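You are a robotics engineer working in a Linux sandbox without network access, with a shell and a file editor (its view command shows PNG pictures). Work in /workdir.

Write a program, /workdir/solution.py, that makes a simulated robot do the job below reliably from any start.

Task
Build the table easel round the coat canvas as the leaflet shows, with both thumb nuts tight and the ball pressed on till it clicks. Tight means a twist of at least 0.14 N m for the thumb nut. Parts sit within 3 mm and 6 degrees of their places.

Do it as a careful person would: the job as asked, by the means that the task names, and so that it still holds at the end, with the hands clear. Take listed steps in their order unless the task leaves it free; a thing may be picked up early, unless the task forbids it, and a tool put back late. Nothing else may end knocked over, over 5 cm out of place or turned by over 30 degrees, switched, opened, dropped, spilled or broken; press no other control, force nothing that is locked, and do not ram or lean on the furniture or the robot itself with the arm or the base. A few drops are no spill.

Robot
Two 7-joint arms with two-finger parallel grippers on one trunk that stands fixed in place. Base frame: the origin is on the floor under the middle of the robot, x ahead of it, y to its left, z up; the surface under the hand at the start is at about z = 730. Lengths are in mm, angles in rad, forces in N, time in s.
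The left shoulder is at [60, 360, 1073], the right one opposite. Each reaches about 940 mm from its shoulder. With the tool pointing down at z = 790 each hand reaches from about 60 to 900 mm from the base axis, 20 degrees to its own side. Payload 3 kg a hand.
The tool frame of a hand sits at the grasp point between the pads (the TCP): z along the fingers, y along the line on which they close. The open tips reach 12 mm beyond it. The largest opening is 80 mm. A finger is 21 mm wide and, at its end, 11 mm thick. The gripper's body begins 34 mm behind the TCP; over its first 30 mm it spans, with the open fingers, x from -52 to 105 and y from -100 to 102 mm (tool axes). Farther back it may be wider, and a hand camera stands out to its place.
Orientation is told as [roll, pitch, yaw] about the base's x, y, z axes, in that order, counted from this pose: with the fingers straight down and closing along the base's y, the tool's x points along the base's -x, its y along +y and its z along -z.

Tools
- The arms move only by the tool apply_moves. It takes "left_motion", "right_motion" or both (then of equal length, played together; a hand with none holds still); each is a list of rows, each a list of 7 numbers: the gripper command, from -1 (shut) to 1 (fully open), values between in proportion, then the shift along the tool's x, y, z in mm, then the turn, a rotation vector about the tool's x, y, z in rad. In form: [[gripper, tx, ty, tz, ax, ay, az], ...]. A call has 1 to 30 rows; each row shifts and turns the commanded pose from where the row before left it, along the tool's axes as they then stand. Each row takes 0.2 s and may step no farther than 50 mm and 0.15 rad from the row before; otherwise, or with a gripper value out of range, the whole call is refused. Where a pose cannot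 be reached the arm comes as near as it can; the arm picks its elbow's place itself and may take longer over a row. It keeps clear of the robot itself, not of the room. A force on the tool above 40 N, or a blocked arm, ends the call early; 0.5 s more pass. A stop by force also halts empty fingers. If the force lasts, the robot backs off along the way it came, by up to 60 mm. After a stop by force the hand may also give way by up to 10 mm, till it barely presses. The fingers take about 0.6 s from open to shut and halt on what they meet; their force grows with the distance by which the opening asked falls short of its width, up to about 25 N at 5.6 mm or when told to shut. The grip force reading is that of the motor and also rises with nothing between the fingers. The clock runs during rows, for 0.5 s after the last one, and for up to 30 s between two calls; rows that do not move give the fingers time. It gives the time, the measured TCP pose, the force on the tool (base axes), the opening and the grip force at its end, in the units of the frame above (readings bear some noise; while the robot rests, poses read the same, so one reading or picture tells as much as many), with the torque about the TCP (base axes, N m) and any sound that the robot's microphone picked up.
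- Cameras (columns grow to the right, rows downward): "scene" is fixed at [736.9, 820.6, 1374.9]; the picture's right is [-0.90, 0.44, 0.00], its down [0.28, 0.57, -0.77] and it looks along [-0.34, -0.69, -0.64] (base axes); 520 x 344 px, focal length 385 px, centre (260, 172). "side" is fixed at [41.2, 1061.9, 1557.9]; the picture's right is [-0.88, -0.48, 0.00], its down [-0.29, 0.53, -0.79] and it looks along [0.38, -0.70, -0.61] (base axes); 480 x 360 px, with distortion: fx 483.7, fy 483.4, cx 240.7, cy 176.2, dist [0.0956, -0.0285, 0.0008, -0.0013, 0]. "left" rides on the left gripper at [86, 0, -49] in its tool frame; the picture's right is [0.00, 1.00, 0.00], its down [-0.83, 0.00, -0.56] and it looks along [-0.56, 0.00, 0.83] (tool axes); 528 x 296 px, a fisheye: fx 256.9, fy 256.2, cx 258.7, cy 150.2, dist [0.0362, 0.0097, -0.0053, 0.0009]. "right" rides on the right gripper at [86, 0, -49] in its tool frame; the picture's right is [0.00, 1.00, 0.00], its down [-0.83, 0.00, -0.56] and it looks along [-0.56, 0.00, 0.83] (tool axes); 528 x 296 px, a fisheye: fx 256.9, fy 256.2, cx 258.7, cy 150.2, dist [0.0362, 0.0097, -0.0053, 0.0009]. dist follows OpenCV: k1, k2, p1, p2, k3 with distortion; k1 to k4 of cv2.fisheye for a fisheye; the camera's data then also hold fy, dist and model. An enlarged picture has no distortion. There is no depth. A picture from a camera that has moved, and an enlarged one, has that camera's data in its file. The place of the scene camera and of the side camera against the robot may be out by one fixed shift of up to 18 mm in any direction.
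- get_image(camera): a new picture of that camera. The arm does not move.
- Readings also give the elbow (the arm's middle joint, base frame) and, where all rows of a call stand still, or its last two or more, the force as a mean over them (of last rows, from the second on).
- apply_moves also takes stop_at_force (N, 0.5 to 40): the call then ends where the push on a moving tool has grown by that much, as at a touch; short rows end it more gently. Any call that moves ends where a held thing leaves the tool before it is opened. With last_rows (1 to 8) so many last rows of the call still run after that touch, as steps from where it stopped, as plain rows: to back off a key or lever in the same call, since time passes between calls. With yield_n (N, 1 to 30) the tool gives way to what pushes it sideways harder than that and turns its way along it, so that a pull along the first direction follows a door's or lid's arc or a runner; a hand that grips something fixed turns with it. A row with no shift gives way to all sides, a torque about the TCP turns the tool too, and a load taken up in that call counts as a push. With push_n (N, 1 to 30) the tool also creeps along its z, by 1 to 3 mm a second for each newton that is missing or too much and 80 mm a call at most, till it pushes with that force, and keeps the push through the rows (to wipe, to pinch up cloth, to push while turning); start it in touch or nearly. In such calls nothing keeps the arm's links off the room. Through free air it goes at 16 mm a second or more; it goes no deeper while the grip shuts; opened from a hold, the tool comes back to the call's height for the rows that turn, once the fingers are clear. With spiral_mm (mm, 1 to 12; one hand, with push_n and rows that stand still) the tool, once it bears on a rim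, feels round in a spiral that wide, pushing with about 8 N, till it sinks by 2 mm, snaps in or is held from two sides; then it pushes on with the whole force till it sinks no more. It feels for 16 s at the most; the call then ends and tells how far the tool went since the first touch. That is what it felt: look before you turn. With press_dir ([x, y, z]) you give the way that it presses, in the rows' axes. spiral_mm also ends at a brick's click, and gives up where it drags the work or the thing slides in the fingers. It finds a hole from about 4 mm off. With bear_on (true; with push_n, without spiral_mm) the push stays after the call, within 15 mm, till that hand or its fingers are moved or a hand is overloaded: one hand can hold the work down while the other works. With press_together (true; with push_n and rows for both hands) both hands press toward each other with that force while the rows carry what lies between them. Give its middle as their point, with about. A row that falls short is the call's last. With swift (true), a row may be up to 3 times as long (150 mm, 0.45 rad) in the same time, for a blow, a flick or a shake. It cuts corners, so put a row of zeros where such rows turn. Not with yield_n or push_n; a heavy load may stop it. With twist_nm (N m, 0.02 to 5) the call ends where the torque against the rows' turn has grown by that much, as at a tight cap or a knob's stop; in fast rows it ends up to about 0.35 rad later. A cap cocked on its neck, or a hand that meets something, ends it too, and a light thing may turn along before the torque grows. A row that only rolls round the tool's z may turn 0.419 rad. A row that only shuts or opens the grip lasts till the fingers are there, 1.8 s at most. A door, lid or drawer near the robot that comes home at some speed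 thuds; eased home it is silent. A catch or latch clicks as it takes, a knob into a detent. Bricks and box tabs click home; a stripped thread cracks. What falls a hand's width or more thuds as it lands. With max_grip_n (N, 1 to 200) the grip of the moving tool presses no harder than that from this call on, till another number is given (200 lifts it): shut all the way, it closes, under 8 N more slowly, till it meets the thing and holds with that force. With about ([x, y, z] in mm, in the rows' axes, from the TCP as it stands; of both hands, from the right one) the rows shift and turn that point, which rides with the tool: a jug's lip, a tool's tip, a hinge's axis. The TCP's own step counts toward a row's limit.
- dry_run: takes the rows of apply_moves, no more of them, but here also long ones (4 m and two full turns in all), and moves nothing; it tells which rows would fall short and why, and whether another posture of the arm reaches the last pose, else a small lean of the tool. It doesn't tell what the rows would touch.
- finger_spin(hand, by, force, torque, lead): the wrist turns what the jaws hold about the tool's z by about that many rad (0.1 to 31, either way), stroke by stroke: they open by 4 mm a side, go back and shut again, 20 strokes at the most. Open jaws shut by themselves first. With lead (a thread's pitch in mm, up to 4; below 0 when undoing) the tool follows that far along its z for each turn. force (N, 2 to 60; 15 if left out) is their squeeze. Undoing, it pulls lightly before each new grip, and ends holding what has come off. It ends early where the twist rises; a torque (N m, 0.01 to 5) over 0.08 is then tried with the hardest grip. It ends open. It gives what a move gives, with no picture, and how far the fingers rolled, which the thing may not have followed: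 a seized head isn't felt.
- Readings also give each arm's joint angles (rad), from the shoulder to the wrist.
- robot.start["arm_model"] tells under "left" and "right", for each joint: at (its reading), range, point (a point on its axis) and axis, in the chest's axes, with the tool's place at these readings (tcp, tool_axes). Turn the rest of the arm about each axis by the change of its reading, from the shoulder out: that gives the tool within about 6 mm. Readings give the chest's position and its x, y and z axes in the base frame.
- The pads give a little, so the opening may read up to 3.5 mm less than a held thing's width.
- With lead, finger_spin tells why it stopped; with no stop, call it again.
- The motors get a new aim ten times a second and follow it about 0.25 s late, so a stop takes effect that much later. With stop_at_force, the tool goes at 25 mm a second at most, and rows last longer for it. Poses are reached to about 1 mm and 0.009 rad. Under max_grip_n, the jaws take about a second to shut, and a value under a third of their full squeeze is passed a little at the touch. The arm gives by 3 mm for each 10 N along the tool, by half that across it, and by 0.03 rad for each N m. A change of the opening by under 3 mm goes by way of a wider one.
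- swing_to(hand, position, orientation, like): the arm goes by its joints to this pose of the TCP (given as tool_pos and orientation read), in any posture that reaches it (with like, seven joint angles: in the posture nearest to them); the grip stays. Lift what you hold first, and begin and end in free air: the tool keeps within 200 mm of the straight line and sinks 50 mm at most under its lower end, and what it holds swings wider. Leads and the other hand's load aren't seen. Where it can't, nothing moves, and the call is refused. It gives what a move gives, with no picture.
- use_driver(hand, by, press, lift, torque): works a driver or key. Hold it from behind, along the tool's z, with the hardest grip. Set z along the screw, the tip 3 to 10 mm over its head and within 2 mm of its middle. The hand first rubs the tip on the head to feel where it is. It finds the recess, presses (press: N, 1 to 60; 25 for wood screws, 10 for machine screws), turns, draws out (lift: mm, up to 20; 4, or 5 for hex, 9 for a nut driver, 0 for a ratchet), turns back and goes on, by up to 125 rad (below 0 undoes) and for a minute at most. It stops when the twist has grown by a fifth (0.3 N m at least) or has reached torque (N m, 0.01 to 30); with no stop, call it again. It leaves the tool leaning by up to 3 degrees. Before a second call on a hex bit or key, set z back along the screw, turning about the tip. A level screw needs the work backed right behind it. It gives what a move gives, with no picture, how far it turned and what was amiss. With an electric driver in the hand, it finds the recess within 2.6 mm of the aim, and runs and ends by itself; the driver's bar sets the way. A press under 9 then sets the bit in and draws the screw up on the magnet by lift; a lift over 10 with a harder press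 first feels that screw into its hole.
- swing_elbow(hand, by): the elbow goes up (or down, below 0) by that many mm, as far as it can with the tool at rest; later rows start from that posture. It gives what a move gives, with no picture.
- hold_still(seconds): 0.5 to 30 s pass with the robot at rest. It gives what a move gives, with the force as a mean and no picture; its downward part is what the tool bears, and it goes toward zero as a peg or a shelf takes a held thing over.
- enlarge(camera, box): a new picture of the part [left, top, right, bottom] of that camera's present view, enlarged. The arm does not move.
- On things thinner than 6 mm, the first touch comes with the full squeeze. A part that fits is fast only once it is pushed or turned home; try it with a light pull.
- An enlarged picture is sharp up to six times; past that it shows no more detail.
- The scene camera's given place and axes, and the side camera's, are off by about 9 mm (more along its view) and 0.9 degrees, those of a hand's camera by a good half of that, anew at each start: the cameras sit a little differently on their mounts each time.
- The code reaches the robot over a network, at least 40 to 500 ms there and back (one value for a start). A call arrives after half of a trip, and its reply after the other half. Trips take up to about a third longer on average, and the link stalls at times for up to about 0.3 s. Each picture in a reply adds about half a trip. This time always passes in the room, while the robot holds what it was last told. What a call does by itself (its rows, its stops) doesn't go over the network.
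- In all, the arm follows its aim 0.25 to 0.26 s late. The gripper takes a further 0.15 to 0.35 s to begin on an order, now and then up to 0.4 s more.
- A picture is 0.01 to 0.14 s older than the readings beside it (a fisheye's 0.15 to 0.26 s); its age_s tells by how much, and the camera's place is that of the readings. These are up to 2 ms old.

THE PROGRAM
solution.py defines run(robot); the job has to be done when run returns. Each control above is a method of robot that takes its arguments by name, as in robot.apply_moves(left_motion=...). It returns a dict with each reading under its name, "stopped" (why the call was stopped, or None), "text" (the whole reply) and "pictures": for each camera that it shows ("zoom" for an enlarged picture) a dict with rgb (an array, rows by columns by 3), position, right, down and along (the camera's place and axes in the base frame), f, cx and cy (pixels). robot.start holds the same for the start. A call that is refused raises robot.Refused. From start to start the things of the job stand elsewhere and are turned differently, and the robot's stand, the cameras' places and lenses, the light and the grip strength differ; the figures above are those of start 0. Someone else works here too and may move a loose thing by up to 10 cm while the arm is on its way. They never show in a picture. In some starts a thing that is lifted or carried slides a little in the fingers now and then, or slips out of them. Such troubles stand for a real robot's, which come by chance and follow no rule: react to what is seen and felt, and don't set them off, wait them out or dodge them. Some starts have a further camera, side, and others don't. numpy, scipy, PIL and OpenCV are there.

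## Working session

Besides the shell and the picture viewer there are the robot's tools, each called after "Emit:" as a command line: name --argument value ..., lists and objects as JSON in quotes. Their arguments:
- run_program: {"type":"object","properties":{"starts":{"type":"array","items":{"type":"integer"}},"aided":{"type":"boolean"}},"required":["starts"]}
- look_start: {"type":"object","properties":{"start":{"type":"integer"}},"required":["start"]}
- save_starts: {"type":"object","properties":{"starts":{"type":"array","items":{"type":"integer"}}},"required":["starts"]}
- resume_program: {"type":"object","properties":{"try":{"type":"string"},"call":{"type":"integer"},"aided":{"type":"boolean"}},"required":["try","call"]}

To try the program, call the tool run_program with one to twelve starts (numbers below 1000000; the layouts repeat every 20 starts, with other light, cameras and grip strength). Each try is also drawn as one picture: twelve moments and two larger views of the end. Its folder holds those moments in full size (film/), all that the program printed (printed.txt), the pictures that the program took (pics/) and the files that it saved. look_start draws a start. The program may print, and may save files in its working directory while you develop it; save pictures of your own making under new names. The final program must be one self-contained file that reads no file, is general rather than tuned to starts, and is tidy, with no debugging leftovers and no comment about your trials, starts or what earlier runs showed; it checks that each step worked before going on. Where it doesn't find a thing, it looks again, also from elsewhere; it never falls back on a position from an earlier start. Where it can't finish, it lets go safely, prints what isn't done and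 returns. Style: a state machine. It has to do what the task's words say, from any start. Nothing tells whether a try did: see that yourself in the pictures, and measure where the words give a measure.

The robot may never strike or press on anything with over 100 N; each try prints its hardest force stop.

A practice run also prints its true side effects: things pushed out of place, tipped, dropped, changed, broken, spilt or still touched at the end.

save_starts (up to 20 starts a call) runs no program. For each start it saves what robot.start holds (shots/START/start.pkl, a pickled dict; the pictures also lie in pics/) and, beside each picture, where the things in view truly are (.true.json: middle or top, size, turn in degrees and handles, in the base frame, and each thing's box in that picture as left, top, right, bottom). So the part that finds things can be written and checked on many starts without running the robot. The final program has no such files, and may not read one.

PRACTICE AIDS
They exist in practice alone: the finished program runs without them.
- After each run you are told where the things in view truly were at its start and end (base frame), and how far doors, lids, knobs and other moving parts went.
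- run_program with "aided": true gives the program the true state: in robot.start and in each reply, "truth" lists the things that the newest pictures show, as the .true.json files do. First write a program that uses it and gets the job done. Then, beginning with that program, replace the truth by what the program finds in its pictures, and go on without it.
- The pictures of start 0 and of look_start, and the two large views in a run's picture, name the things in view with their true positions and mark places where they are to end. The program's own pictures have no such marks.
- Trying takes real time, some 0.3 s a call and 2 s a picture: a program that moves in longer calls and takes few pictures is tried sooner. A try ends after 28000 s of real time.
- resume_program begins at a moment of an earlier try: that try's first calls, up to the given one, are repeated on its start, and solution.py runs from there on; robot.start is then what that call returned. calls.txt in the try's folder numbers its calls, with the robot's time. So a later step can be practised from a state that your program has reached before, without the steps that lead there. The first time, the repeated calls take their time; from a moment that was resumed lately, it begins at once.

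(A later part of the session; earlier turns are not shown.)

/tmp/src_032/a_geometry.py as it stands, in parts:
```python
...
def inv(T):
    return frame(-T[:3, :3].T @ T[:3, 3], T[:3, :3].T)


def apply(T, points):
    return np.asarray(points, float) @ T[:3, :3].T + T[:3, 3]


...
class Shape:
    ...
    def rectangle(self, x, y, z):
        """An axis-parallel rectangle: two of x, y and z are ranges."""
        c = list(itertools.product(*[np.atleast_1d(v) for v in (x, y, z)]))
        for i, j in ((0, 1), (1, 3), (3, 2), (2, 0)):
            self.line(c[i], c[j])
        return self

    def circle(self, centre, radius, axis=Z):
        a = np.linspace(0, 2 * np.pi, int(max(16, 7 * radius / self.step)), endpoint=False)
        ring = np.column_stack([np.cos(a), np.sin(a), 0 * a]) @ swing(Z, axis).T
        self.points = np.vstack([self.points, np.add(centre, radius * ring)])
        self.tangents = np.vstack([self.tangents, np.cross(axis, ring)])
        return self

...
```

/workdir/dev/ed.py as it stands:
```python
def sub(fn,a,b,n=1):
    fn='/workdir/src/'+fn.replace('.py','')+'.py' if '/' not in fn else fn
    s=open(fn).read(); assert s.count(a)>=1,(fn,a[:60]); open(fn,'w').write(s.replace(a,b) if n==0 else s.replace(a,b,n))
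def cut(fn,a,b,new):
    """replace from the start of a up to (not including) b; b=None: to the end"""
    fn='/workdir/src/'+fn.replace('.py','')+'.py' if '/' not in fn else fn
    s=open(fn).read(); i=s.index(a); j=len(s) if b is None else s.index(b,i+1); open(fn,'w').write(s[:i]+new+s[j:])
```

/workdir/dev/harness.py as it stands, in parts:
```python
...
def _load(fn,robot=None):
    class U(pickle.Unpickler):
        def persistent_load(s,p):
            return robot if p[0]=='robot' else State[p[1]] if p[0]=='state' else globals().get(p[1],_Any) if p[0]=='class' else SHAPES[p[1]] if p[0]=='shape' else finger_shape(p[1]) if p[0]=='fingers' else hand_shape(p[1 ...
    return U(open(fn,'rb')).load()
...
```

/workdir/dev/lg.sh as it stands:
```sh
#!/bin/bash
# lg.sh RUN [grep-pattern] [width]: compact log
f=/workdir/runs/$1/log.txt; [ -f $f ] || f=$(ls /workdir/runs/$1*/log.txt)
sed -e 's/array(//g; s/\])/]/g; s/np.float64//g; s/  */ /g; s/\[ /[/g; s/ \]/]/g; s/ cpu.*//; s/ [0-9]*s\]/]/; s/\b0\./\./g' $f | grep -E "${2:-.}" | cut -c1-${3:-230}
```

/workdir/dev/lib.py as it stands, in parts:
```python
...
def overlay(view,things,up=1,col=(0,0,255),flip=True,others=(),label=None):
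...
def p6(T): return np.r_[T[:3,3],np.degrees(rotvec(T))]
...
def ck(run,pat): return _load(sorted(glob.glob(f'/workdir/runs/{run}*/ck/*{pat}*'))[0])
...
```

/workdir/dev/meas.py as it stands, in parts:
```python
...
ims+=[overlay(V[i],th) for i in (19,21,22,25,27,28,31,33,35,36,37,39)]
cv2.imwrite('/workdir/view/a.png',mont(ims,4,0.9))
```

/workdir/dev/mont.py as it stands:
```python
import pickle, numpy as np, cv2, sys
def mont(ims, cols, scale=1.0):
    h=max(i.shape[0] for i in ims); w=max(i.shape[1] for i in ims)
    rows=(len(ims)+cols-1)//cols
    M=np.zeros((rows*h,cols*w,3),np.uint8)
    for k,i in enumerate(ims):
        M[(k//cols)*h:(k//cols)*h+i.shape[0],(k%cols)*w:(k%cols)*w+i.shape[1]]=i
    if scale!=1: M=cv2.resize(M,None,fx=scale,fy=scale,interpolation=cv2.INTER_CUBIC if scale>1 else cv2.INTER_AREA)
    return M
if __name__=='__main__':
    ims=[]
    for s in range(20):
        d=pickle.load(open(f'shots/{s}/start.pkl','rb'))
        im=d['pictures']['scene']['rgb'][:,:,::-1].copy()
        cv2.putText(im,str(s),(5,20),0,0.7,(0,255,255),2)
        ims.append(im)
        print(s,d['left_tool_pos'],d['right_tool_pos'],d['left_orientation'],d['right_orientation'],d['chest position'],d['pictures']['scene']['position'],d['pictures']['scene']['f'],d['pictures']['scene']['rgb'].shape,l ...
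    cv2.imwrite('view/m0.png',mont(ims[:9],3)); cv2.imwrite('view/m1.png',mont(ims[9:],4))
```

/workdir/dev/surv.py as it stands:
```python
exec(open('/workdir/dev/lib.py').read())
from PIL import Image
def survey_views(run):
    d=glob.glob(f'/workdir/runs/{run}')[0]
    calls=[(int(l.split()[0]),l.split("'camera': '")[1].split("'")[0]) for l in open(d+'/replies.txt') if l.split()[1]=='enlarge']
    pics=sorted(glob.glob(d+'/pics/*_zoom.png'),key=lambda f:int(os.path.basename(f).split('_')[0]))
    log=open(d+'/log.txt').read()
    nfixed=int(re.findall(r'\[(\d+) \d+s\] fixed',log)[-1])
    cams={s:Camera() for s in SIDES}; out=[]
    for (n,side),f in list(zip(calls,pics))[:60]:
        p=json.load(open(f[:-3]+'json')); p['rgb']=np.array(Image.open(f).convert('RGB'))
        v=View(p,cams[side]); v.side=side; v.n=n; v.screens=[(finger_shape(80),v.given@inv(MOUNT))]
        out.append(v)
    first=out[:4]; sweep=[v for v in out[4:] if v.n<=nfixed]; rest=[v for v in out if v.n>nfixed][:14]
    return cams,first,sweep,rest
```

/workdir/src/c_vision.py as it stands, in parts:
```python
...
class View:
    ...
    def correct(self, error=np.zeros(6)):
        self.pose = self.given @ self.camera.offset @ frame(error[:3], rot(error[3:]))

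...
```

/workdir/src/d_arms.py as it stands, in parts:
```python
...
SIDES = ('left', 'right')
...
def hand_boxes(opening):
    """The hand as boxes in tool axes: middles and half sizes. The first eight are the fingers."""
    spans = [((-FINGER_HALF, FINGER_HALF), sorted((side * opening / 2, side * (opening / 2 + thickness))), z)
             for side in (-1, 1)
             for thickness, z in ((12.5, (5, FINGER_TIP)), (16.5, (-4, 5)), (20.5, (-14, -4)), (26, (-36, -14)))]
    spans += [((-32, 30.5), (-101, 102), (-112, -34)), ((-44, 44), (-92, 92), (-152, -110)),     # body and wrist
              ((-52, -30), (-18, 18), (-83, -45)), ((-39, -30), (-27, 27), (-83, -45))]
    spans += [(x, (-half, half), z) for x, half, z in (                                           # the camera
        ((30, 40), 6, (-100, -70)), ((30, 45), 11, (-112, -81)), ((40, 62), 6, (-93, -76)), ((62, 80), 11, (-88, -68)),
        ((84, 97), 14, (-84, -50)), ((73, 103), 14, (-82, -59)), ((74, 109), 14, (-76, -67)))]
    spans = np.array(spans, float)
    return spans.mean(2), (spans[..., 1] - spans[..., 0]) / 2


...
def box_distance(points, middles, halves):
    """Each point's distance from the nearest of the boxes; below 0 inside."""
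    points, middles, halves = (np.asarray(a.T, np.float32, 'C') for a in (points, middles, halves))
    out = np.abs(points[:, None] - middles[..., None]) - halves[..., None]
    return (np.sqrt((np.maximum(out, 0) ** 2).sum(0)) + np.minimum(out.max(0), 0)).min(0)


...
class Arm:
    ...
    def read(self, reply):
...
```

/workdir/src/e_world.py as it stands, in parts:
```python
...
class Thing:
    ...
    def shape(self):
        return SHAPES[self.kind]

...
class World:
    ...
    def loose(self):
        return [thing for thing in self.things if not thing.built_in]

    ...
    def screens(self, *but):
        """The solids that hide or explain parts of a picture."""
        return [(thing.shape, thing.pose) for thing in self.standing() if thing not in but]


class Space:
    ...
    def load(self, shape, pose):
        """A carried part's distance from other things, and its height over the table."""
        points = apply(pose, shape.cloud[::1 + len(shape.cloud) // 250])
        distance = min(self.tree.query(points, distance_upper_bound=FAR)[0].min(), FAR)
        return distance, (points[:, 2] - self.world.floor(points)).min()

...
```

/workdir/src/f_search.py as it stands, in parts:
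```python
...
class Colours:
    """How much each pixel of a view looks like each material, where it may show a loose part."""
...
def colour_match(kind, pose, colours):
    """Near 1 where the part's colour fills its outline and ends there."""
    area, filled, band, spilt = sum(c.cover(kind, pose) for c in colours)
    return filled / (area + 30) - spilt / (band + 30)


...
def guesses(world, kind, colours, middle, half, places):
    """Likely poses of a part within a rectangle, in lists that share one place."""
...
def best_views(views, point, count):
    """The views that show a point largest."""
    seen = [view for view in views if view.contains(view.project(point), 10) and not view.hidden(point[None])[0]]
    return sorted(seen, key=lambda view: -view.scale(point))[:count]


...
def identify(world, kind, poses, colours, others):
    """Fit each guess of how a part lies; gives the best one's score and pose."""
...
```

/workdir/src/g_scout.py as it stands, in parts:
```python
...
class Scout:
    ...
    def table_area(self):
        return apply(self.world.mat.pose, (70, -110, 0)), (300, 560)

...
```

```bash
cd /workdir; cat > /tmp/t2.py <<'EOF'
exec(open('/workdir/dev/lib.py').read())
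b=ck('037_start69','0272*RECOVER'); arm=b.arm
t=[t for t in b.world.things if t.kind=='pot'][0]
q=apply(inv(arm.pose)@t.pose,t.shape.cloud); d=box_distance(q,*hand_boxes(29))
for i in np.argsort(d)[:14]: print(q[i].round(1),d[i].round(1),apply(t.pose,t.shape.cloud[i]).round())
print(p6(t.pose), t.shape.cloud.shape)
EOF
OPENBLAS_NUM_THREADS=1 python3 /tmp/t2.py; ls runs/037_start69/film; grep -n "pot" runs/037_start69/log.txt | head -5
```

```text
[-38.   78.6 -44.4] 6.0 [ 434. -483.  761.]
[-38.   78.6 -44.4] 6.0 [ 434. -483.  761.]
[-38.9  71.9 -43.2] 6.9 [ 428. -480.  761.]
[-38.9  71.9 -43.2] 6.9 [ 428. -480.  761.]
[-39.3  79.  -42.7] 7.3 [ 434. -483.  758.]
[-39.3  79.  -42.7] 7.3 [ 434. -483.  758.]
[-39.3  84.7 -47. ] 7.3 [ 438. -488.  760.]
[-39.3  84.7 -47. ] 7.3 [ 438. -488.  760.]
[-39.5  79.4 -45.8] 7.5 [ 434. -485.  760.]
[-39.5  79.  -42.9] 7.5 [ 434. -483.  758.]
[-39.5  79.  -42.9] 7.5 [ 434. -483.  758.]
[-40.   82.7 -44.3] 8.0 [ 436. -486.  758.]
[-40.1  72.4 -41.5] 8.1 [ 428. -480.  759.]
[-40.1  72.4 -41.5] 8.1 [ 428. -480.  759.]
[ 422.41 -494.16  729.74    3.38    2.45  -63.49] (532, 3)
00_0s.png
01_68s.png
02_103s.png
03_209s.png
04_343s.png
05_555s.png
06_763s.png
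07_1048s.png
08_1295s.png
09_1602s.png
10_1874s.png
11_2302s.png
507:[1110 2065s] == pot FIND cpu 390 real 2622 mem 329
508:[1121 2088s] lay flat pot 1.16 -0.07 (0.87, 0.87)
510:[1121 2088s] == pot PICK cpu 394 real 2644 mem 329
513:[1129 2104s] == pot CARRY cpu 394 real 2652 mem 329
515:[1135 2116s] == pot ALIGN cpu 394 real 2659 mem 329
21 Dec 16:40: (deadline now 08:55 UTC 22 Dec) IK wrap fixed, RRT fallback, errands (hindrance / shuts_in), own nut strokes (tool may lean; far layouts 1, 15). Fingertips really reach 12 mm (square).
dev/t_plan.py 030_start3 = offline rehearsal; dev/t_upto.py: upto(run, step name), opts(). Start 15's peg behind the box is out of reach (unsolved).
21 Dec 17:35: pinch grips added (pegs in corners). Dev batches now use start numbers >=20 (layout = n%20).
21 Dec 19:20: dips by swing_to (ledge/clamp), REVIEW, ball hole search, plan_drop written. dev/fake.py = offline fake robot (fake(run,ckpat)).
```

```bash
cd /workdir; cat src/h_grips.py
```

```text
# ---------------------------------------------------------------------------
# Choosing how to hold a part
# ---------------------------------------------------------------------------

# pose: the tool's, in the part's axes; slack: by how much the width may shrink as the part turns between the pads;
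# margin: the least room that the hand is to have, which may be less once the grip has been taken.
Grip = namedtuple('Grip', 'pose width cost slack margin', defaults=[0, 1.2])

# The line on which the fingers may close, the part's width there, and points between the pads.
GRIP_SITES = {
    'upright': [(axis, 14, [(0, 0, z) for z in (85, 110, 50)]) for axis in (X, Y)],
    'mast': [(axis, width, [(0, 0, z) for z in (52, 72, 25)]) for axis, width in ((X, 10), (Y, 18))],
    'ledge': [(X, 51, [(-12.5, y, 9) for y in (12.5, -12.5, 45, -45)]),
              (Z, 16.7, [(-22, y, 8.3) for y in (25, -25)]), (Z, 12, [(2, y, 6) for y in (25, -25)])],
    'rail': [(X, 26, [(0, y, 9) for y in (0, 35, -35)]), (Z, 18, [(0, y, 9) for y in (25, -25)])],
    'clamp': [(Y, 44, [(-13, 0, 8)]), (X, 48, [(-13, 0, 8)]), (Z, 16, [(-19, y, 8) for y in (10, -10)])],
    'canvas': [(X, 16, [(0, y, 138) for y in (25, -25, 34, -34)])],
    'drawer': [(Y, 56, [(x, 0, 12) for x in (40, 60, 95)]), (Z, 22, [(40, y, 11) for y in (26, -26)])],
    'peg': [(Y, 12.7, [(0, 0, z) for z in (31, 25, 39)]), (Y, 5.2, [(0, 0, 5)]), (Z, 39, [(0, 0, 19.5)])],
    'nut': [(Y, 23.4, [(0, 0, 9)]), (Z, 14, [(0, 0, 7)])],
    'ball': [(Y, 23.8, [(0, 0, BALL_MIDDLE)])],
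    'pot': [(Y, 34.4, [(0, 0, 20)])],
    'brush': [(X, 10, [(0, -7, 0)])]}
# How far askew (degrees) the fingers may close on a lying part, its width that way, and the middle along it.
PINCH_SITES = {'peg': [(25, 20.6, 28.3), (45, 26, 27), (68, 39, 19.5)]}
# Where the fingertips may push a part home.
PUSH_SITES = {'upright': [(0, 0, 166)], 'peg': [(0, 0, 39)], 'ledge': [(2, 0, 12)], 'mast': [(0, 0, 98)],
              'rail': [(0, y, 18) for y in (20, -20)], 'clamp': [(-8, y, 16) for y in (20, -20)],
              'ball': [(0, 0, 23.7)], 'drawer': [(-14, 0, 11)], 'pot': [(0, y, 30) for y in (16, -16)],
              'canvas': [(-8, y, 60) for y in (20, -20)]}
HOPELESS = 30.0            # the cost of what cannot be done
STROKE = 60.0              # how far the open hand comes straight up to a part


def symmetries(kind):
    """The turns that leave a part looking and fitting the same."""
    count = 36 if kind == 'brush' else 24 if kind in ROUND else 2 if kind in ('upright', 'mast', 'rail') else 1
    return np.array([turn(2 * np.pi * i / count * ROUND.get(kind, Z)) for i in range(count)])


def stands_clear(kind, pose, opening, outs):
    """Whether the hand at a pose misses a part that is shifted by each of outs, in tool axes."""
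    cloud = SHAPES[kind].cloud
    cloud = apply(inv(pose), cloud[::1 + len(cloud) // 1200])
    return all(box_distance(cloud + out, *hand_boxes(round(opening))).min() > 1.5 for out in outs)


@functools.lru_cache(maxsize=None)
def grips(kind):
    """All ways to hold a part in which the hand touches it with the pads alone."""
    found = []
    for closing, width, points in GRIP_SITES[kind]:
        straight = X if closing is Z else -Z
        flips = (1,) if len(symmetries(kind)) > 1 and closing is not Z else (1, -1)
        tilts = range(-30, 31, 10) if kind in ROUND and closing is Z else range(-180, 180, 10)
        for point, depth, tilt, flip in itertools.product(points, (11, 7.5, 4.7, 3), tilts, flips):
            approach = rot(tilt * DEG * closing) @ straight
            square = approach if kind == 'ball' else rot(round(tilt / 90) * np.pi / 2 * closing) @ straight
            slant = np.linalg.norm(np.cross(approach, square))
            corner = FINGER_TIP * (approach @ square) + FINGER_HALF * slant
            pose = tool_frame(point + (depth - corner) * square, approach, flip * closing)
            if stands_clear(kind, pose, width + 6, (0 * Z, 20 * Z)):
                lever = np.linalg.norm(point - SHAPES[kind].centre) * (3 if kind == 'ledge' else 1)
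                found.append(Grip(pose, width, 0.012 * lever + 0.003 * (11 - depth) ** 3 + 0.3 * slant))
    return found


@functools.lru_cache(maxsize=None)
def pinches(kind):
    """Rough grips, good enough to take a part out of a tight corner and set it aside."""
    found = []
    for (skew, width, middle), side, tilt, depth, flip in itertools.product(
            PINCH_SITES.get(kind, ()), (1, -1), np.arange(-50, 51, 10) * DEG, (4.7, 3), (1, -1)):
        closing = rot(side * skew * DEG * X) @ Y
        corner = FINGER_TIP * np.cos(tilt) + FINGER_HALF * abs(np.sin(tilt))
        pose = tool_frame((depth - corner, 0, middle), rot(tilt * closing) @ X, flip * closing)
        if stands_clear(kind, pose, width + 6, (0 * Z, 20 * Z)):
            found.append(Grip(pose, width, 3 + skew / 40 + 0.003 * (11 - depth) ** 3, width - GRIP_SITES[kind][0][1]))
    return found


def push_direction(kind):
    return X if kind in ('drawer', 'canvas') else -Z


@functools.lru_cache(maxsize=None)
def pokes(kind):
    """Poses in which the shut fingers' tips, or an edge of them, bear on a part to push it home."""
    found, inward = [], push_direction(kind)
    spins = (0,) if kind in ROUND else range(0, 360, 30)
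    for point, spin, tilt in itertools.product(PUSH_SITES.get(kind, ()), spins, range(-70, 71, 10)):
        closing = rot(spin * DEG * inward) @ Y
        pose = tool_frame(point, rot(tilt * DEG * closing) @ inward, closing)
        local = inward @ pose[:3, :3]
        pose = pose @ frame((-FINGER_HALF * np.sign(local[0].round(3)), 0, -FINGER_TIP))
        if stands_clear(kind, pose, 0, (2.5 * local, 12 * local)):
            found.append(Grip(pose, 0.0, 0.5 * abs(local[0])))
    return found


# One arm's use of a grip at a place: the cost so far, the tool's pose there, how wide the fingers
# open, at which pose of the way they let go, the use that this one follows, and the arm's posture.
Option = namedtuple('Option', 'cost arm grip tool opening stop before posture', defaults=[None] * 5)


def fresh_options(arms, choices):
    return [Option(grip.cost, arm, grip) for arm in arms for grip in choices]


def cheapest_first(options):
    return sorted(options, key=lambda option: option.cost)


class Berth:
    """A place where a part is taken or left.

    way lists the part's poses from that place outward, and it may be let go at any of the first
    `stops` of them. spares are the gaps that the open fingers may leave round it, the widest first.
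    Where the other hand is to watch, a hand had better come from its own side.
    """

    def __init__(self, world, rig, part, way, spares, stops=1, watched=False):
        self.space = Space(world, rig.arms[0], but=[part], alone=True, around=(way[0][:3, 3], 330 + part.shape.radius))
        self.way, self.spares, self.stops, self.watched = np.array(way), spares, stops, watched
        self.turns = symmetries(part.kind)
        self.rated = {}

    def room(self, poses, opening):
        """The least clearance of the hand along some poses, told up to 8 mm."""
        free = min(8, self.space.height(poses[0], opening) + 3)
        for pose in poses:
            if free > 0:
                free = min(free, self.space.hand(pose, opening, 8))
        return free

    def rate(self, hold, width, margin=1.2):
        """The cost of cramped room for a hold, how wide to open the fingers, and where."""
        key = hold.tobytes(), width, margin
        if key not in self.rated:
            best, carried, closed = (np.inf, None, None), self.way @ hold, 8
            for stop in reversed(range(self.stops)):
                closed = min(closed, self.room(carried[stop:None if stop == self.stops - 1 else stop + 1], width))
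                stroke = [carried[stop] @ frame(-out * Z) for out in (0, 14, 34, STROKE)]
                for spare in self.spares if closed > margin else ():
                    free = min(closed, self.room(stroke, width + spare))
                    cost = ((8 - free) / 5) ** 2 + 0.05 * (self.spares[0] - spare) + 0.3 * stop
                    if free > margin and cost < best[0]:
                        best = cost, min(width + spare, 80), stop
                    if free == closed:
                        break
            self.rated[key] = best
        return self.rated[key]

    def usable(self, grip):
        """The grip under those turns of the part that keep the hand above the table."""
        holds = self.turns @ grip.pose
        tools = self.way[self.stops - 1] @ holds
        return holds[(tools[:, 2, 2] < 0.3) & (self.space.height(tools, grip.width + self.spares[-1]) > grip.margin)]

    def strains(self, arm, holds):
        """How hard each of some holds is on an arm, and its postures at both ends of the way."""
        tools = self.way[0] @ holds
        near, strains = arm.chain.solve(tools)
        far, able = near.copy(), np.isfinite(strains)
        if able.any():
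            far[able], more = arm.chain.solve(self.way[-1] @ holds[able], near[able])
            back = arm.chain.solve(tools[able] @ frame(-STROKE * Z), near[able])[1]
            strains[able] = np.max([strains[able], more, back], 0)
        strains += 2.5 * self.watched * np.maximum(tools[:, :3, 2] @ arm.outward, 0) ** 2
        strains += 0.004 * np.maximum(-tools[:, :3, 3] @ arm.outward - 80, 0)
        for snag in arm.snags:
            strains += 1.2 * (np.linalg.norm((tools - snag)[:, :3] * (1, 1, 1, 0.01), axis=(1, 2)) < 0.5)
        return strains, near, far

    def extend(self, options, most=None):
        """The options, or the cheapest of them, carried on to this place as far as they can be."""
        usable = ((option, self.usable(option.grip)) for option in cheapest_first(options))
        usable = list(itertools.islice(((option, holds) for option, holds in usable if len(holds)), most))
        found = []
        for arm in dict.fromkeys(option.arm for option, _ in usable):
            own = [(option, holds) for option, holds in usable if option.arm is arm]
            stack, end = np.concatenate([holds for _, holds in own]), 0
            strains, near, far = self.strains(arm, stack)
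            for option, holds in own:
                best, limit, end = None, option.cost + 7, end + len(holds)
                for i in end - len(holds) + np.argsort(strains[end - len(holds):end]):
                    if option.cost + strains[i] > limit - 0.1:
                        break
                    cost, opening, stop = self.rate(stack[i], option.grip.width, option.grip.margin)
                    cost += option.cost + strains[i]
                    if cost < limit:
                        free = min(30, *(self.space.links(q, arm) for q in (near[i], far[i])))
                        cost += ((30 - free) / 13) ** 2 if free > 6 else np.inf
                    if cost < limit:
                        limit = cost
                        best = Option(cost, arm, option.grip, self.way[0] @ stack[i], opening, stop, option, near[i])
                found += [best] if best else []
        return cheapest_first(found)


def table_berth(world, rig, part, pose):
    """The berth of a part that lies about. A round one is turned till the fingers can close on it level."""
    if part.kind in ROUND:
        axis, closing, up = ROUND[part.kind], GRIP_SITES[part.kind][0][0], pose[2, :3]
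        pose = pose @ turn(np.arctan2(-up @ closing, up @ np.cross(axis, closing)) * axis)
    return Berth(world, rig, part, [shifted(pose, lift * Z) for lift in (0, 15, 35, 60)], (16, 11, 7))


def plan_takes(world, rig, part, rough=False):
    """The ways to pick a part up, the cheapest first. A thin bar may be taken askew: it rolls as the fingers shut."""
    options, found = fresh_options(rig.arms, grips(part.kind) + rough * pinches(part.kind)), []
    for skew in (0, 11, 22) if part.kind in ('mast', 'upright') else (0,):
        for sign in {np.sign(skew), -np.sign(skew)} if not found or found[0].cost > 2 else ():
            berth = table_berth(world, rig, part, part.pose @ turn(sign * skew * DEG * Z))
            found = cheapest_first(found + [take._replace(cost=take.cost + 0.1 * skew) for take in berth.extend(options)])
    return found


def awkwardness(world, rig, part):
    return min([take.cost for take in plan_takes(world, rig, part)] + [HOPELESS])


# ---------------------------------------------------------------------------
# Changing the grip: from hand to hand, or by way of the table
# ---------------------------------------------------------------------------

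PASSING_SPARE = 12.0
# The directions that may point up when a part is put down, each with a cost.
STEADY_RESTS = {**{kind: [(ups[0], 0)] for kind, ups in RESTS.items()}, 'canvas': [(Z, 0)],
                'upright': [(Y, 0), (X, 0)], 'mast': [(X, 0), (Y, 0.2)], 'rail': [(Z, 0), (X, 0.5)],
                'peg': [(X, 0), (Z, 5)], 'nut': [(Z, 0), (-Z, 0.5)]}
SETTLING = ('nut', 'rail', 'peg')                      # these settle if they are let go at a slant


def hands_apart(poses, opening, other_opening):
    """The gap between a hand and another at each of some poses in its axes."""
    (middles, halves), (others, other_halves) = hand_boxes(round(opening)), hand_boxes(round(other_opening))
    theirs = poses[:, :3, :3].transpose(0, 2, 1)
    crossed = unit(np.cross(np.eye(3)[:, None], theirs[:, None]).reshape(-1, 9, 3))
    axes = np.concatenate([np.broadcast_to(np.eye(3), theirs.shape), theirs, crossed], 1).transpose(0, 2, 1)
    centres = (others @ theirs + poses[:, None, :3, 3]) @ axes
    extents = (halves @ np.abs(axes))[:, :, None] + (other_halves @ np.abs(theirs @ axes))[:, None]
    return (np.abs((middles @ axes)[:, :, None] - centres[:, None]) - extents).max(3).min((1, 2))


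def plan_hand_over(kind, holds, leaves):
    """Ways for the other hand to take over a held part, the cheapest first; tool is its pose in the giver's axes."""
    pairs = [(hold, leave) for hold in holds[:60] for leave in [x for x in leaves if x.arm is not hold.arm][:80]]
    if not pairs:
        return []
    turns = symmetries(kind)
    poses = np.concatenate([inv(hold.grip.pose) @ turns @ leave.grip.pose for hold, leave in pairs])
    costs = np.repeat([hold.cost + leave.cost for hold, leave in pairs], len(turns)) + 0.6 * (1 + poses[:, 2, 2])
    widths = np.repeat([(hold.grip.width, leave.grip.width) for hold, leave in pairs], len(turns), 0)
    order, found = np.array([i for i in np.argsort(costs) if poses[i, 2, 2] < 0.2][:20000]), []
    for chunk in np.split(order, range(400, len(order), 400)):
        if not len(chunk) or (len(found) > 8 and costs[chunk[0]] > cheapest_first(found)[0].cost):
            break
        for giving, taking in np.unique(widths[chunk], axis=0):
            these = chunk[(widths[chunk] == (giving, taking)).all(1)]
            free = np.minimum(hands_apart(poses[these], giving, taking) + 1.5, 8)
            these, free = these[free > 2.7], free[free > 2.7]
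            for back in (frame(-out * Z) for out in (0, 15, 40) if len(these)):
                free = np.minimum(free, hands_apart(poses[these] @ back, giving, taking + PASSING_SPARE))
                free = np.minimum(free, hands_apart(inv(back) @ poses[these], giving + PASSING_SPARE, taking))
            for i, room in zip(these[free > 2.5], free[free > 2.5]):
                hold, leave = pairs[i // len(turns)]
                found.append(Option(costs[i] + ((8 - room) / 5) ** 2, leave.arm, leave.grip, poses[i],
                                    leave.grip.width + PASSING_SPARE, 0, hold))
    return cheapest_first(found)


def meetings(world, giver, passing):
    """Poses for the giving hand, low over the table, that leave both arms at ease; the best first."""
    taker, wrists = giver.rig.other(giver), unit(Z - passing.tool[:3, 2])
    spots = np.array(list(itertools.product((400, 470, 540, 610), range(-240, 241, 120), (930, 1020, 1130))), float)
    spots = spots[world.on_table(spots - 30 * X)]
    space = Space(world, giver, alone=True)
    room = space.tree.query(spots, distance_upper_bound=170)[0]
    spots = spots[np.argsort(np.abs(spots - (470, 0, 930)) @ (1, 0.6, 1) + 8 * (170 - np.minimum(room, 170)))[:8]]
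    turns = [rot(yaw * Z) @ rot(roll * DEG * Y) @ swing(wrists, -giver.outward)
             for yaw in (0, -0.5, 0.5) for roll in range(0, 360, 15)]
    poses = np.array([frame(spot, R) for spot in spots for R in turns])
    (mine, strains), (theirs, more) = giver.chain.solve(poses), taker.chain.solve(poses @ passing.tool)
    costs = strains + more + 0.003 * (poses[:, 2, 3] - 930)
    for i in np.argsort(costs)[:60]:
        hands = [(poses[i], giver, mine[i]), (poses[i] @ passing.tool, taker, theirs[i])]
        if costs[i] < 6 and all(min(space.links(q, arm), space.height(pose, 80), space.hand(pose, 80),
                                    space.hand(pose @ frame(-STROKE * Z), 80)) > 25 for pose, arm, q in hands):
            yield poses[i]


def free_spots(world, arms, part):
    """Up to three places on the table with room round them, well within some arms' reach and not before the box."""
    radius, box = part.shape.radius, next(thing for thing in world.things if thing.kind == 'box')
    xs, ys = (np.arange(low + 70 + radius, high - 70 - radius, 20) for low, high in TABLE.T)
    spots = apply(world.mat.pose, list(itertools.product(xs, ys, [0])))
    spots[:, 2] = world.floor(spots)
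    cloud = Space(world, arms[0], but=[part], alone=True).cloud
    low, tall = (cKDTree(points[:, :2]).query(spots[:, :2])[0]
                 for points in (cloud, cloud[cloud[:, 2] > world.mat.pose[2, 3] + 30]))
    reach = np.max([np.linalg.norm((spots - arm.chain.points[1])[:, :2], axis=1) for arm in arms], 0)
    merit = (np.minimum(low - radius, 120 if part.kind == 'canvas' else 45) + 0.35 * np.minimum(tall, 190)
             + (spots[:, 2] - TABLE_HEIGHT) - 0.25 * np.maximum(np.abs(reach - 520) - 70, 0)
             - 0.04 * np.abs(spots[:, 1]) - 30 * (np.abs(spots[:, 1] - box.centre[1]) < 100 + radius))
    merit[low < radius + 4] = -np.inf
    for _ in range(3):
        if np.isfinite(merit.max()):
            yield spots[merit.argmax()]
            merit[np.linalg.norm(spots - spots[merit.argmax()], axis=1) < 130] = -np.inf


def resting(kind, up, yaw, spot, slant=0.0):
    """The pose of a part that lies on a spot with one of its directions up, or is held just over it at a slant."""
    shape = SHAPES[kind]
    pose = frame(R=rot(yaw * Z) @ swing(up, Z) @ rot(slant * Y)) @ frame(-shape.centre)
    return shifted(pose, spot + (3 * bool(slant) - apply(pose, shape.vertices)[:, 2].min()) * Z)


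def plan_stopover(world, rig, part, holds, leaves):
    """Ways to put a held part down where it can be taken anew, the cheapest first."""
    found, kind = [], part.kind
    spots = list(free_spots(world, [holds[0].arm, (leaves[0] if leaves[0].tool is not None else holds[0]).arm], part))

    @functools.lru_cache(maxsize=None)
    def onward(spot, up, yaw):
        berth = table_berth(world, rig, part, resting(kind, up, yaw, spot))
        return min([option.cost for option in berth.extend(leaves, 10)], default=7)

    for slant in (0, 0.42, -0.42) if kind in SETTLING else (0,):
        for spot, (up, cost) in itertools.product(spots, STEADY_RESTS[kind]):
            alike = kind in ROUND and abs(up @ ROUND[kind]) > 0.99
            yaws = (0, -0.5, 0.5) if kind == 'canvas' else (0,) if alike and not slant else np.arange(8) * np.pi / 4
            cost += 1.5 * bool(slant)
            for yaw in yaws if not found or holds[0].cost + cost + leaves[0].cost < found[0].cost - 0.3 else ():
                for put in table_berth(world, rig, part, resting(kind, up, yaw, spot, slant)).extend(holds, 8)[:1]:
                    if not found or put.cost + cost + leaves[0].cost < found[0].cost:
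                        total = put.cost + cost + onward(tuple(spot), tuple(up), yaw * (not alike))
                        found = cheapest_first([*found, put._replace(cost=total)])
    return found


def plan_drop(world, rig, part, hold):
    """A way to lay a held part down however it then comes to lie, for want of a better one."""
    spots = list(free_spots(world, [hold.arm], part))
    for lift in (0, 5, 10, 15):
        found = []
        for spot, lean, yaw in itertools.product(spots, (0, 0.6, -0.6), np.arange(6) * np.pi / 3):
            pose = resting(part.kind, hold.grip.pose[:3, :3] @ rot(lean * Y) @ -Z, yaw, spot + lift * Z)
            found += [put._replace(cost=put.cost + 0.1 * apply(pose, part.shape.centre)[2])
                      for put in table_berth(world, rig, part, pose).extend([hold])]
        if found:
            return cheapest_first(found)[0]
    raise Trouble(f'there is nowhere to put the {part.kind} down')


Route = namedtuple('Route', 'cost by option')          # by: 'direct', 'hand_over', 'stopover' or None


def plan_route(world, rig, part, holds, berth):
    """The best way to go on toward a berth from any of some holds on a part; with no berth, to set it aside."""
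    direct = berth.extend(holds) if berth else []
    routes = [Route(HOPELESS, None, None), *[Route(option.cost, 'direct', option) for option in direct[:1]]]
    if holds and (not direct or direct[0].cost > holds[0].cost + 4.5):
        leaves = fresh_options(rig.arms, grips(part.kind))
        leaves = berth.extend(leaves) if berth else cheapest_first(leaves)
        if leaves:
            routes += [Route(option.cost + 2.5, 'stopover', option)
                       for option in plan_stopover(world, rig, part, holds, leaves)[:1]]
        if leaves and berth:
            routes += [Route(option.cost + 3.5, 'hand_over', option)
                       for option in plan_hand_over(part.kind, holds, leaves)[:8]
                       if next(meetings(world, option.before.arm, option), None) is not None][:1]
    return min(routes, key=lambda route: route.cost)


def hindrance(world, points, movable, cost, plan):
    """The thing near some points whose removal lets plan find a clearly cheaper route, or None."""
    tree = cKDTree(points)
    distances = {thing: tree.query(apply(thing.pose, thing.shape.cloud))[0].min() - thing.centre[2] + points[:, 2].min()
                 for thing in movable}
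    near = sorted((thing for thing in movable if distances[thing] < 130), key=distances.get)[:3]
    for gone in [[thing] for thing in near] + [near] * (len(near) > 1):
        if plan(world.without(*gone)).cost < cost - 3.5:
            return gone[0]
    return None
```

```bash
cd /workdir; cat > /tmp/t3.py <<'EOF'
exec(open('/workdir/dev/lib.py').read())
rows=[]
for run in sorted(glob.glob('/workdir/runs/03[1-7]*')):
    cks=sorted(glob.glob(run+'/ck/*'),key=lambda f:(int(os.path.basename(f)[:4]),os.path.getmtime(f)))
    for f,g in zip(cks,cks[1:]):
        st=f.split('_')[-1][:-4]
        if st not in('PICK','CONFIRM','PUT_DOWN') and not f.endswith('PUT_DOWN.pkl'): continue
        try: b=_load(f)
        except Exception as e: continue
        T=b.arm.pose if st=='CONFIRM' else b.option.tool
        ok='RECOVER' not in g
        for t in b.world.things:
            if t is b.part or t.kind in('mat','room','leaflet'): continue
            q=apply(inv(T)@t.pose,t.shape.cloud)
            k=(q[:,0]<-19)&(q[:,0]>-56)&(np.abs(q[:,1])>27)&(np.abs(q[:,1])<104)&(q[:,2]<-34)&(q[:,2]>-110)
            if k.any():
                q=q[k]; pen=q[:,0]+52-(np.abs(q[:,1])-18)*20/82; i=pen.argmax()
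                rows.append((pen[i],q[i].round(),t.kind,os.path.basename(run),os.path.basename(f),ok))
for r in sorted(rows,key=lambda r:-r[0])[:25]: print(round(r[0],1),*r[1:])
EOF
OPENBLAS_NUM_THREADS=1 python3 /tmp/t3.py
```

```text
14.5 [-34. -32. -34.] mast 034_start42 0829_canvas_CONFIRM.pkl False
12.4 [ -19. -102.  -35.] canvas 037_start70 1276_brush_CONFIRM.pkl True
9.5 [-37.  41. -36.] upright 032_start33 0253_right_peg_CONFIRM.pkl True
8.7 [-40.  31. -37.] upright 031_start13 0220_right_peg_CONFIRM.pkl True
8.0 [-40. -33. -34.] ledge 034_start57 1048_pot_CONFIRM.pkl True
7.4 [-42. -28. -36.] upright 032_start25 0262_right_peg_CONFIRM.pkl True
6.8 [-43. -29. -35.] box 037_start75 0153_right_upright_PICK.pkl True
6.7 [-41. -36. -35.] canvas 037_start61 0469_right_thumb_nut_PICK.pkl True
6.2 [-43. -28. -37.] upright 037_start72 0309_left_peg_CONFIRM.pkl True
5.6 [-44. -28. -36.] box 032_start30 0879_clamp_PICK.pkl True
3.4 [-46.  29. -36.] drawer 034_start59 0625_left_thumb_nut_PICK.pkl True
2.9 [-46. -29. -34.] upright 037_start69 0311_left_peg_CONFIRM.pkl True
1.9 [-47. -29. -38.] ledge 037_start60 0287_left_peg_PICK.pkl True
1.0 [-38.  73. -65.] pot 037_start69 0267_left_peg_PICK.pkl False
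0.8 [-48. -32. -34.] upright 034_start49 0316_left_peg_CONFIRM.pkl True
0.7 [-49. -28. -39.] ledge 034_start40 0266_left_peg_PICK.pkl True
0.5 [-43. -51. -37.] box 032_start38 0093_right_upright_PICK.pkl True
0.3 [-37.  77. -64.] pot 034_start49 0269_left_peg_PICK.pkl False
-1.4 [-49.  35. -35.] mast 034_start48 0392_head_rail_PICK.pkl True
-2.3 [-43. -63. -34.] canvas 031_start13 0289_left_peg_PICK.pkl True
-2.8 [-48.  44. -34.] ball 037_start65 0288_right_peg_PICK.pkl True
-3.0 [-46. -53. -34.] box 034_start59 0217_right_peg_PICK.pkl True
-3.2 [-49.  43. -34.] ball 032_start25 0300_left_peg_PICK.pkl True
-4.4 [-50.  44. -34.] drawer 032_start34 0220_right_peg_PICK.pkl False
-5.5 [-50. -47. -34.] canvas 034_start40 0211_right_peg_PICK.pkl True
```

```bash
cd /workdir; cat > /tmp/t3.py <<'EOF'
exec(open('/workdir/dev/lib.py').read())
import matplotlib; matplotlib.use('Agg')
rows=[];pts=[]
for run in sorted(glob.glob('/workdir/runs/03[1-7]*')):
    cks=sorted(glob.glob(run+'/ck/*'),key=lambda f:(int(os.path.basename(f)[:4]),os.path.getmtime(f)))
    for f,g in zip(cks,cks[1:]):
        st=f.split('_')[-1][:-4]
        if st not in('PICK','CONFIRM'): continue
        b=_load(f)
        T=b.arm.pose if st=='CONFIRM' else b.option.tool
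        if 'RECOVER' in g: continue
        for t in b.world.things:
            if t is b.part or t.kind in('room','leaflet'): continue
            q=apply(inv(T)@t.pose,t.shape.cloud)
            k=(np.abs(q[:,0]-20)<100)&(np.abs(q[:,1])<125)&(q[:,2]<-30)&(q[:,2]>-130)
            pts.append(q[k])
pickle.dump(np.vstack(pts),open('/tmp/pts.pkl','wb'))
EOF
sed -i '/matplotlib/d' /tmp/t3.py; OPENBLAS_NUM_THREADS=1 python3 /tmp/t3.py; cat > /tmp/t4.py <<'EOF'
exec(open('/workdir/dev/lib.py').read())
P=pickle.load(open('/tmp/pts.pkl','rb')); ims=[]
m,h=hand_boxes(30)
for lo,hi in ((-38,-30),(-46,-38),(-64,-46),(-130,-64)):
    im=np.full((780,620,3),255,np.uint8); f=lambda x,y:(int((x+82)*3),int((y+128)*3))
    for a,b in zip(m,h):
        if a[2]-b[2]<hi and a[2]+b[2]>lo: cv2.rectangle(im,f(*(a-b)[:2]),f(*(a+b)[:2]),(0,0,255),1)
    for p in P[(P[:,2]>lo)&(P[:,2]<=hi)]: cv2.circle(im,f(*p[:2]),1,(0,0,0),-1)
    cv2.putText(im,f'z {lo}..{hi}',(300,20),0,0.7,(255,0,0),2); ims.append(im)
cv2.imwrite('/workdir/view/a.png',cv2.resize(np.hstack(ims),None,fx=0.7,fy=0.7,interpolation=cv2.INTER_AREA))
EOF
python3 /tmp/t4.py; dev/lg.sh 034_start49 'TROUBLE'; grep -a "^27[34] apply" runs/034_start49/replies.txt | sed 's/| [a-z]*_joint[^|]*//g; s/| left[^|]*//g' | cut -c1-500
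```

```text
[274] TROUBLE the fingers met something on their way
[832] TROUBLE the canvas slipped out of the fingers
[866] TROUBLE no canvas is in sight
[929] TROUBLE no canvas is in sight
[956] TROUBLE no canvas is in sight
[982] TROUBLE no canvas is in sight
[1009] TROUBLE no canvas is in sight
[1035] TROUBLE no canvas is in sight
[1099] TROUBLE no canvas is in sight
[1126] TROUBLE no canvas is in sight
274 apply_moves {'right_motion': '10 rows', 'stop_at_force': 5} clock: 614.9 | right_tool_pos: [391.2, -396.2, 771.4] | right_orientation: [-0.335, 0.667, -2.293] | right_ft_force: [0.1, -0.4, 1.0] | right_moment: [-0.09, -0.04, -0.01] | right_opening: 28.9 | right_grip_force: 0.1 | right joints allow a turn about the tool's z of: [1.396, -4.189] | stopped in row 10 (right hand): the force on the tool changed by as much as was asked; the commanded pose now lies on the row's line, as far along as
```

View /workdir/view/a.png

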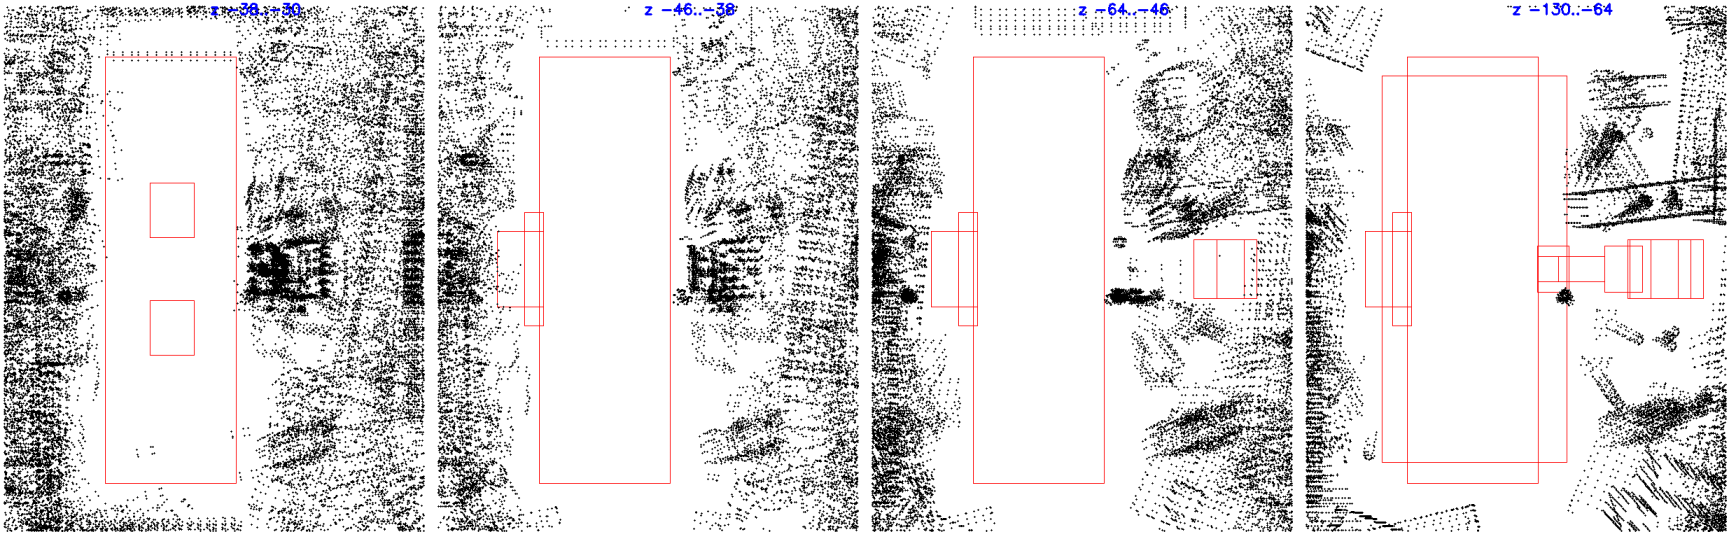

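```bash
cd /workdir; python3 - <<'EOF'
exec(open('/workdir/dev/ed.py').read())
sub('d_arms','''              ((-52, -30), (-18, 18), (-83, -45)), ((-39, -30), (-27, 27), (-83, -45))]''',
'''              ((-52, -30), (-27, 27), (-83, -45)), ((-47, -30), (-55, 55), (-83, -43)),
              ((-41, -30), (-90, 90), (-83, -41))]''')
EOF
cat > /tmp/t1.py <<'EOF'
exec(open('/workdir/dev/surv.py').read())
cams,first,sweep,rest=survey_views('037_start75')
b=ck('037_start75','FORESEE')
for s,a in zip(SIDES,b.rig.arms): cams[s].offset=a.camera.offset
for v in first+sweep+rest: v.correct()
w=b.world; print(len(sweep),len(rest))
known=w.screens()
views=sweep+rest
colours=[Colours(w,v,known) for v in views]
mid,half=b.scout.table_area()
for poses in guesses(w,'drawer',colours,mid,half,4):
    sc,pose=identify(w,'drawer',poses,colours,known); print(len(poses),p6(poses[0]),sc,p6(pose),colour_match('drawer',pose,colours))
ims=[cv2.resize(overlay(v,[(t.shape,t.pose) for t in w.loose()],label=v.side),(400,400)) for v in best_views(views,np.array([544,2,749.]),8)]
cv2.imwrite('/workdir/view/a.png',np.vstack([np.hstack(ims[:4]),np.hstack(ims[4:8])]))
EOF
OPENBLAS_NUM_THREADS=1 python3 /tmp/t1.py; head -12 runs/037_start75/log.txt | cut -c1-200
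```

```text
24 14
4 [ 543.5   -52.91  760.02 -127.28 -127.28   -0.  ] 0.7619410942934833 [545.38 -51.07 737.82   1.59  -0.7   88.47] 0.640314448295377
9 [547.5   96.16 738.02  -0.    -0.   -90.  ] 0.5096875096901057 [549.25  83.76 740.47   0.87   0.08 -91.42] 0.4441880170916255
8 [543.44 -84.91 738.02   0.     0.    90.  ] 0.5039595033319204 [543.01 -76.71 741.25   4.49   5.6   88.56] 0.44425706843596346
[0 0s] == - SURVEY cpu 4 real 0 mem 120
[35 44s] fixed [690.37 133.95 737.39  -0.     0.     0.07] False 12
[62 88s] fixed [688.05 132.95 736.15  -0.    -0.     0.12] 1 24
[108 184s] hole 0.0 [ 0.  0. -1.]
[144 287s] world [689.27 129.5  738.02  -0.     0.     0.1 ] [737.65 129.81 738.54  -0.     0.     0.12] ['drawer'] [array([-5.07,  1.91, 10.36, -0.75,  0.17, -0.09]), array([-0.15, -1.02, -9.16,  0.6
[144 287s] == - FORESEE cpu 120 real 707 mem 407
[144 287s] errands [('peg', array([847.3 ,  39.53, 746.55]))]
[144 287s] == - NEXT_STEP cpu 139 real 741 mem 407
[144 287s] == right_upright FIND cpu 139 real 741 mem 407
[153 325s] lay flat peg 0.11 0.36 (0.94, 0.94)
[153 325s] hindrance 14.69 None
[153 325s] part [838.94  57.54 744.59  90.9  -48.94  86.65] plan stopover left 11.29 12.19 grip [-11.87   0.    27.    83.99  49.69 119.96] z [ 0.33 -0.1  -0.94] 42
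```

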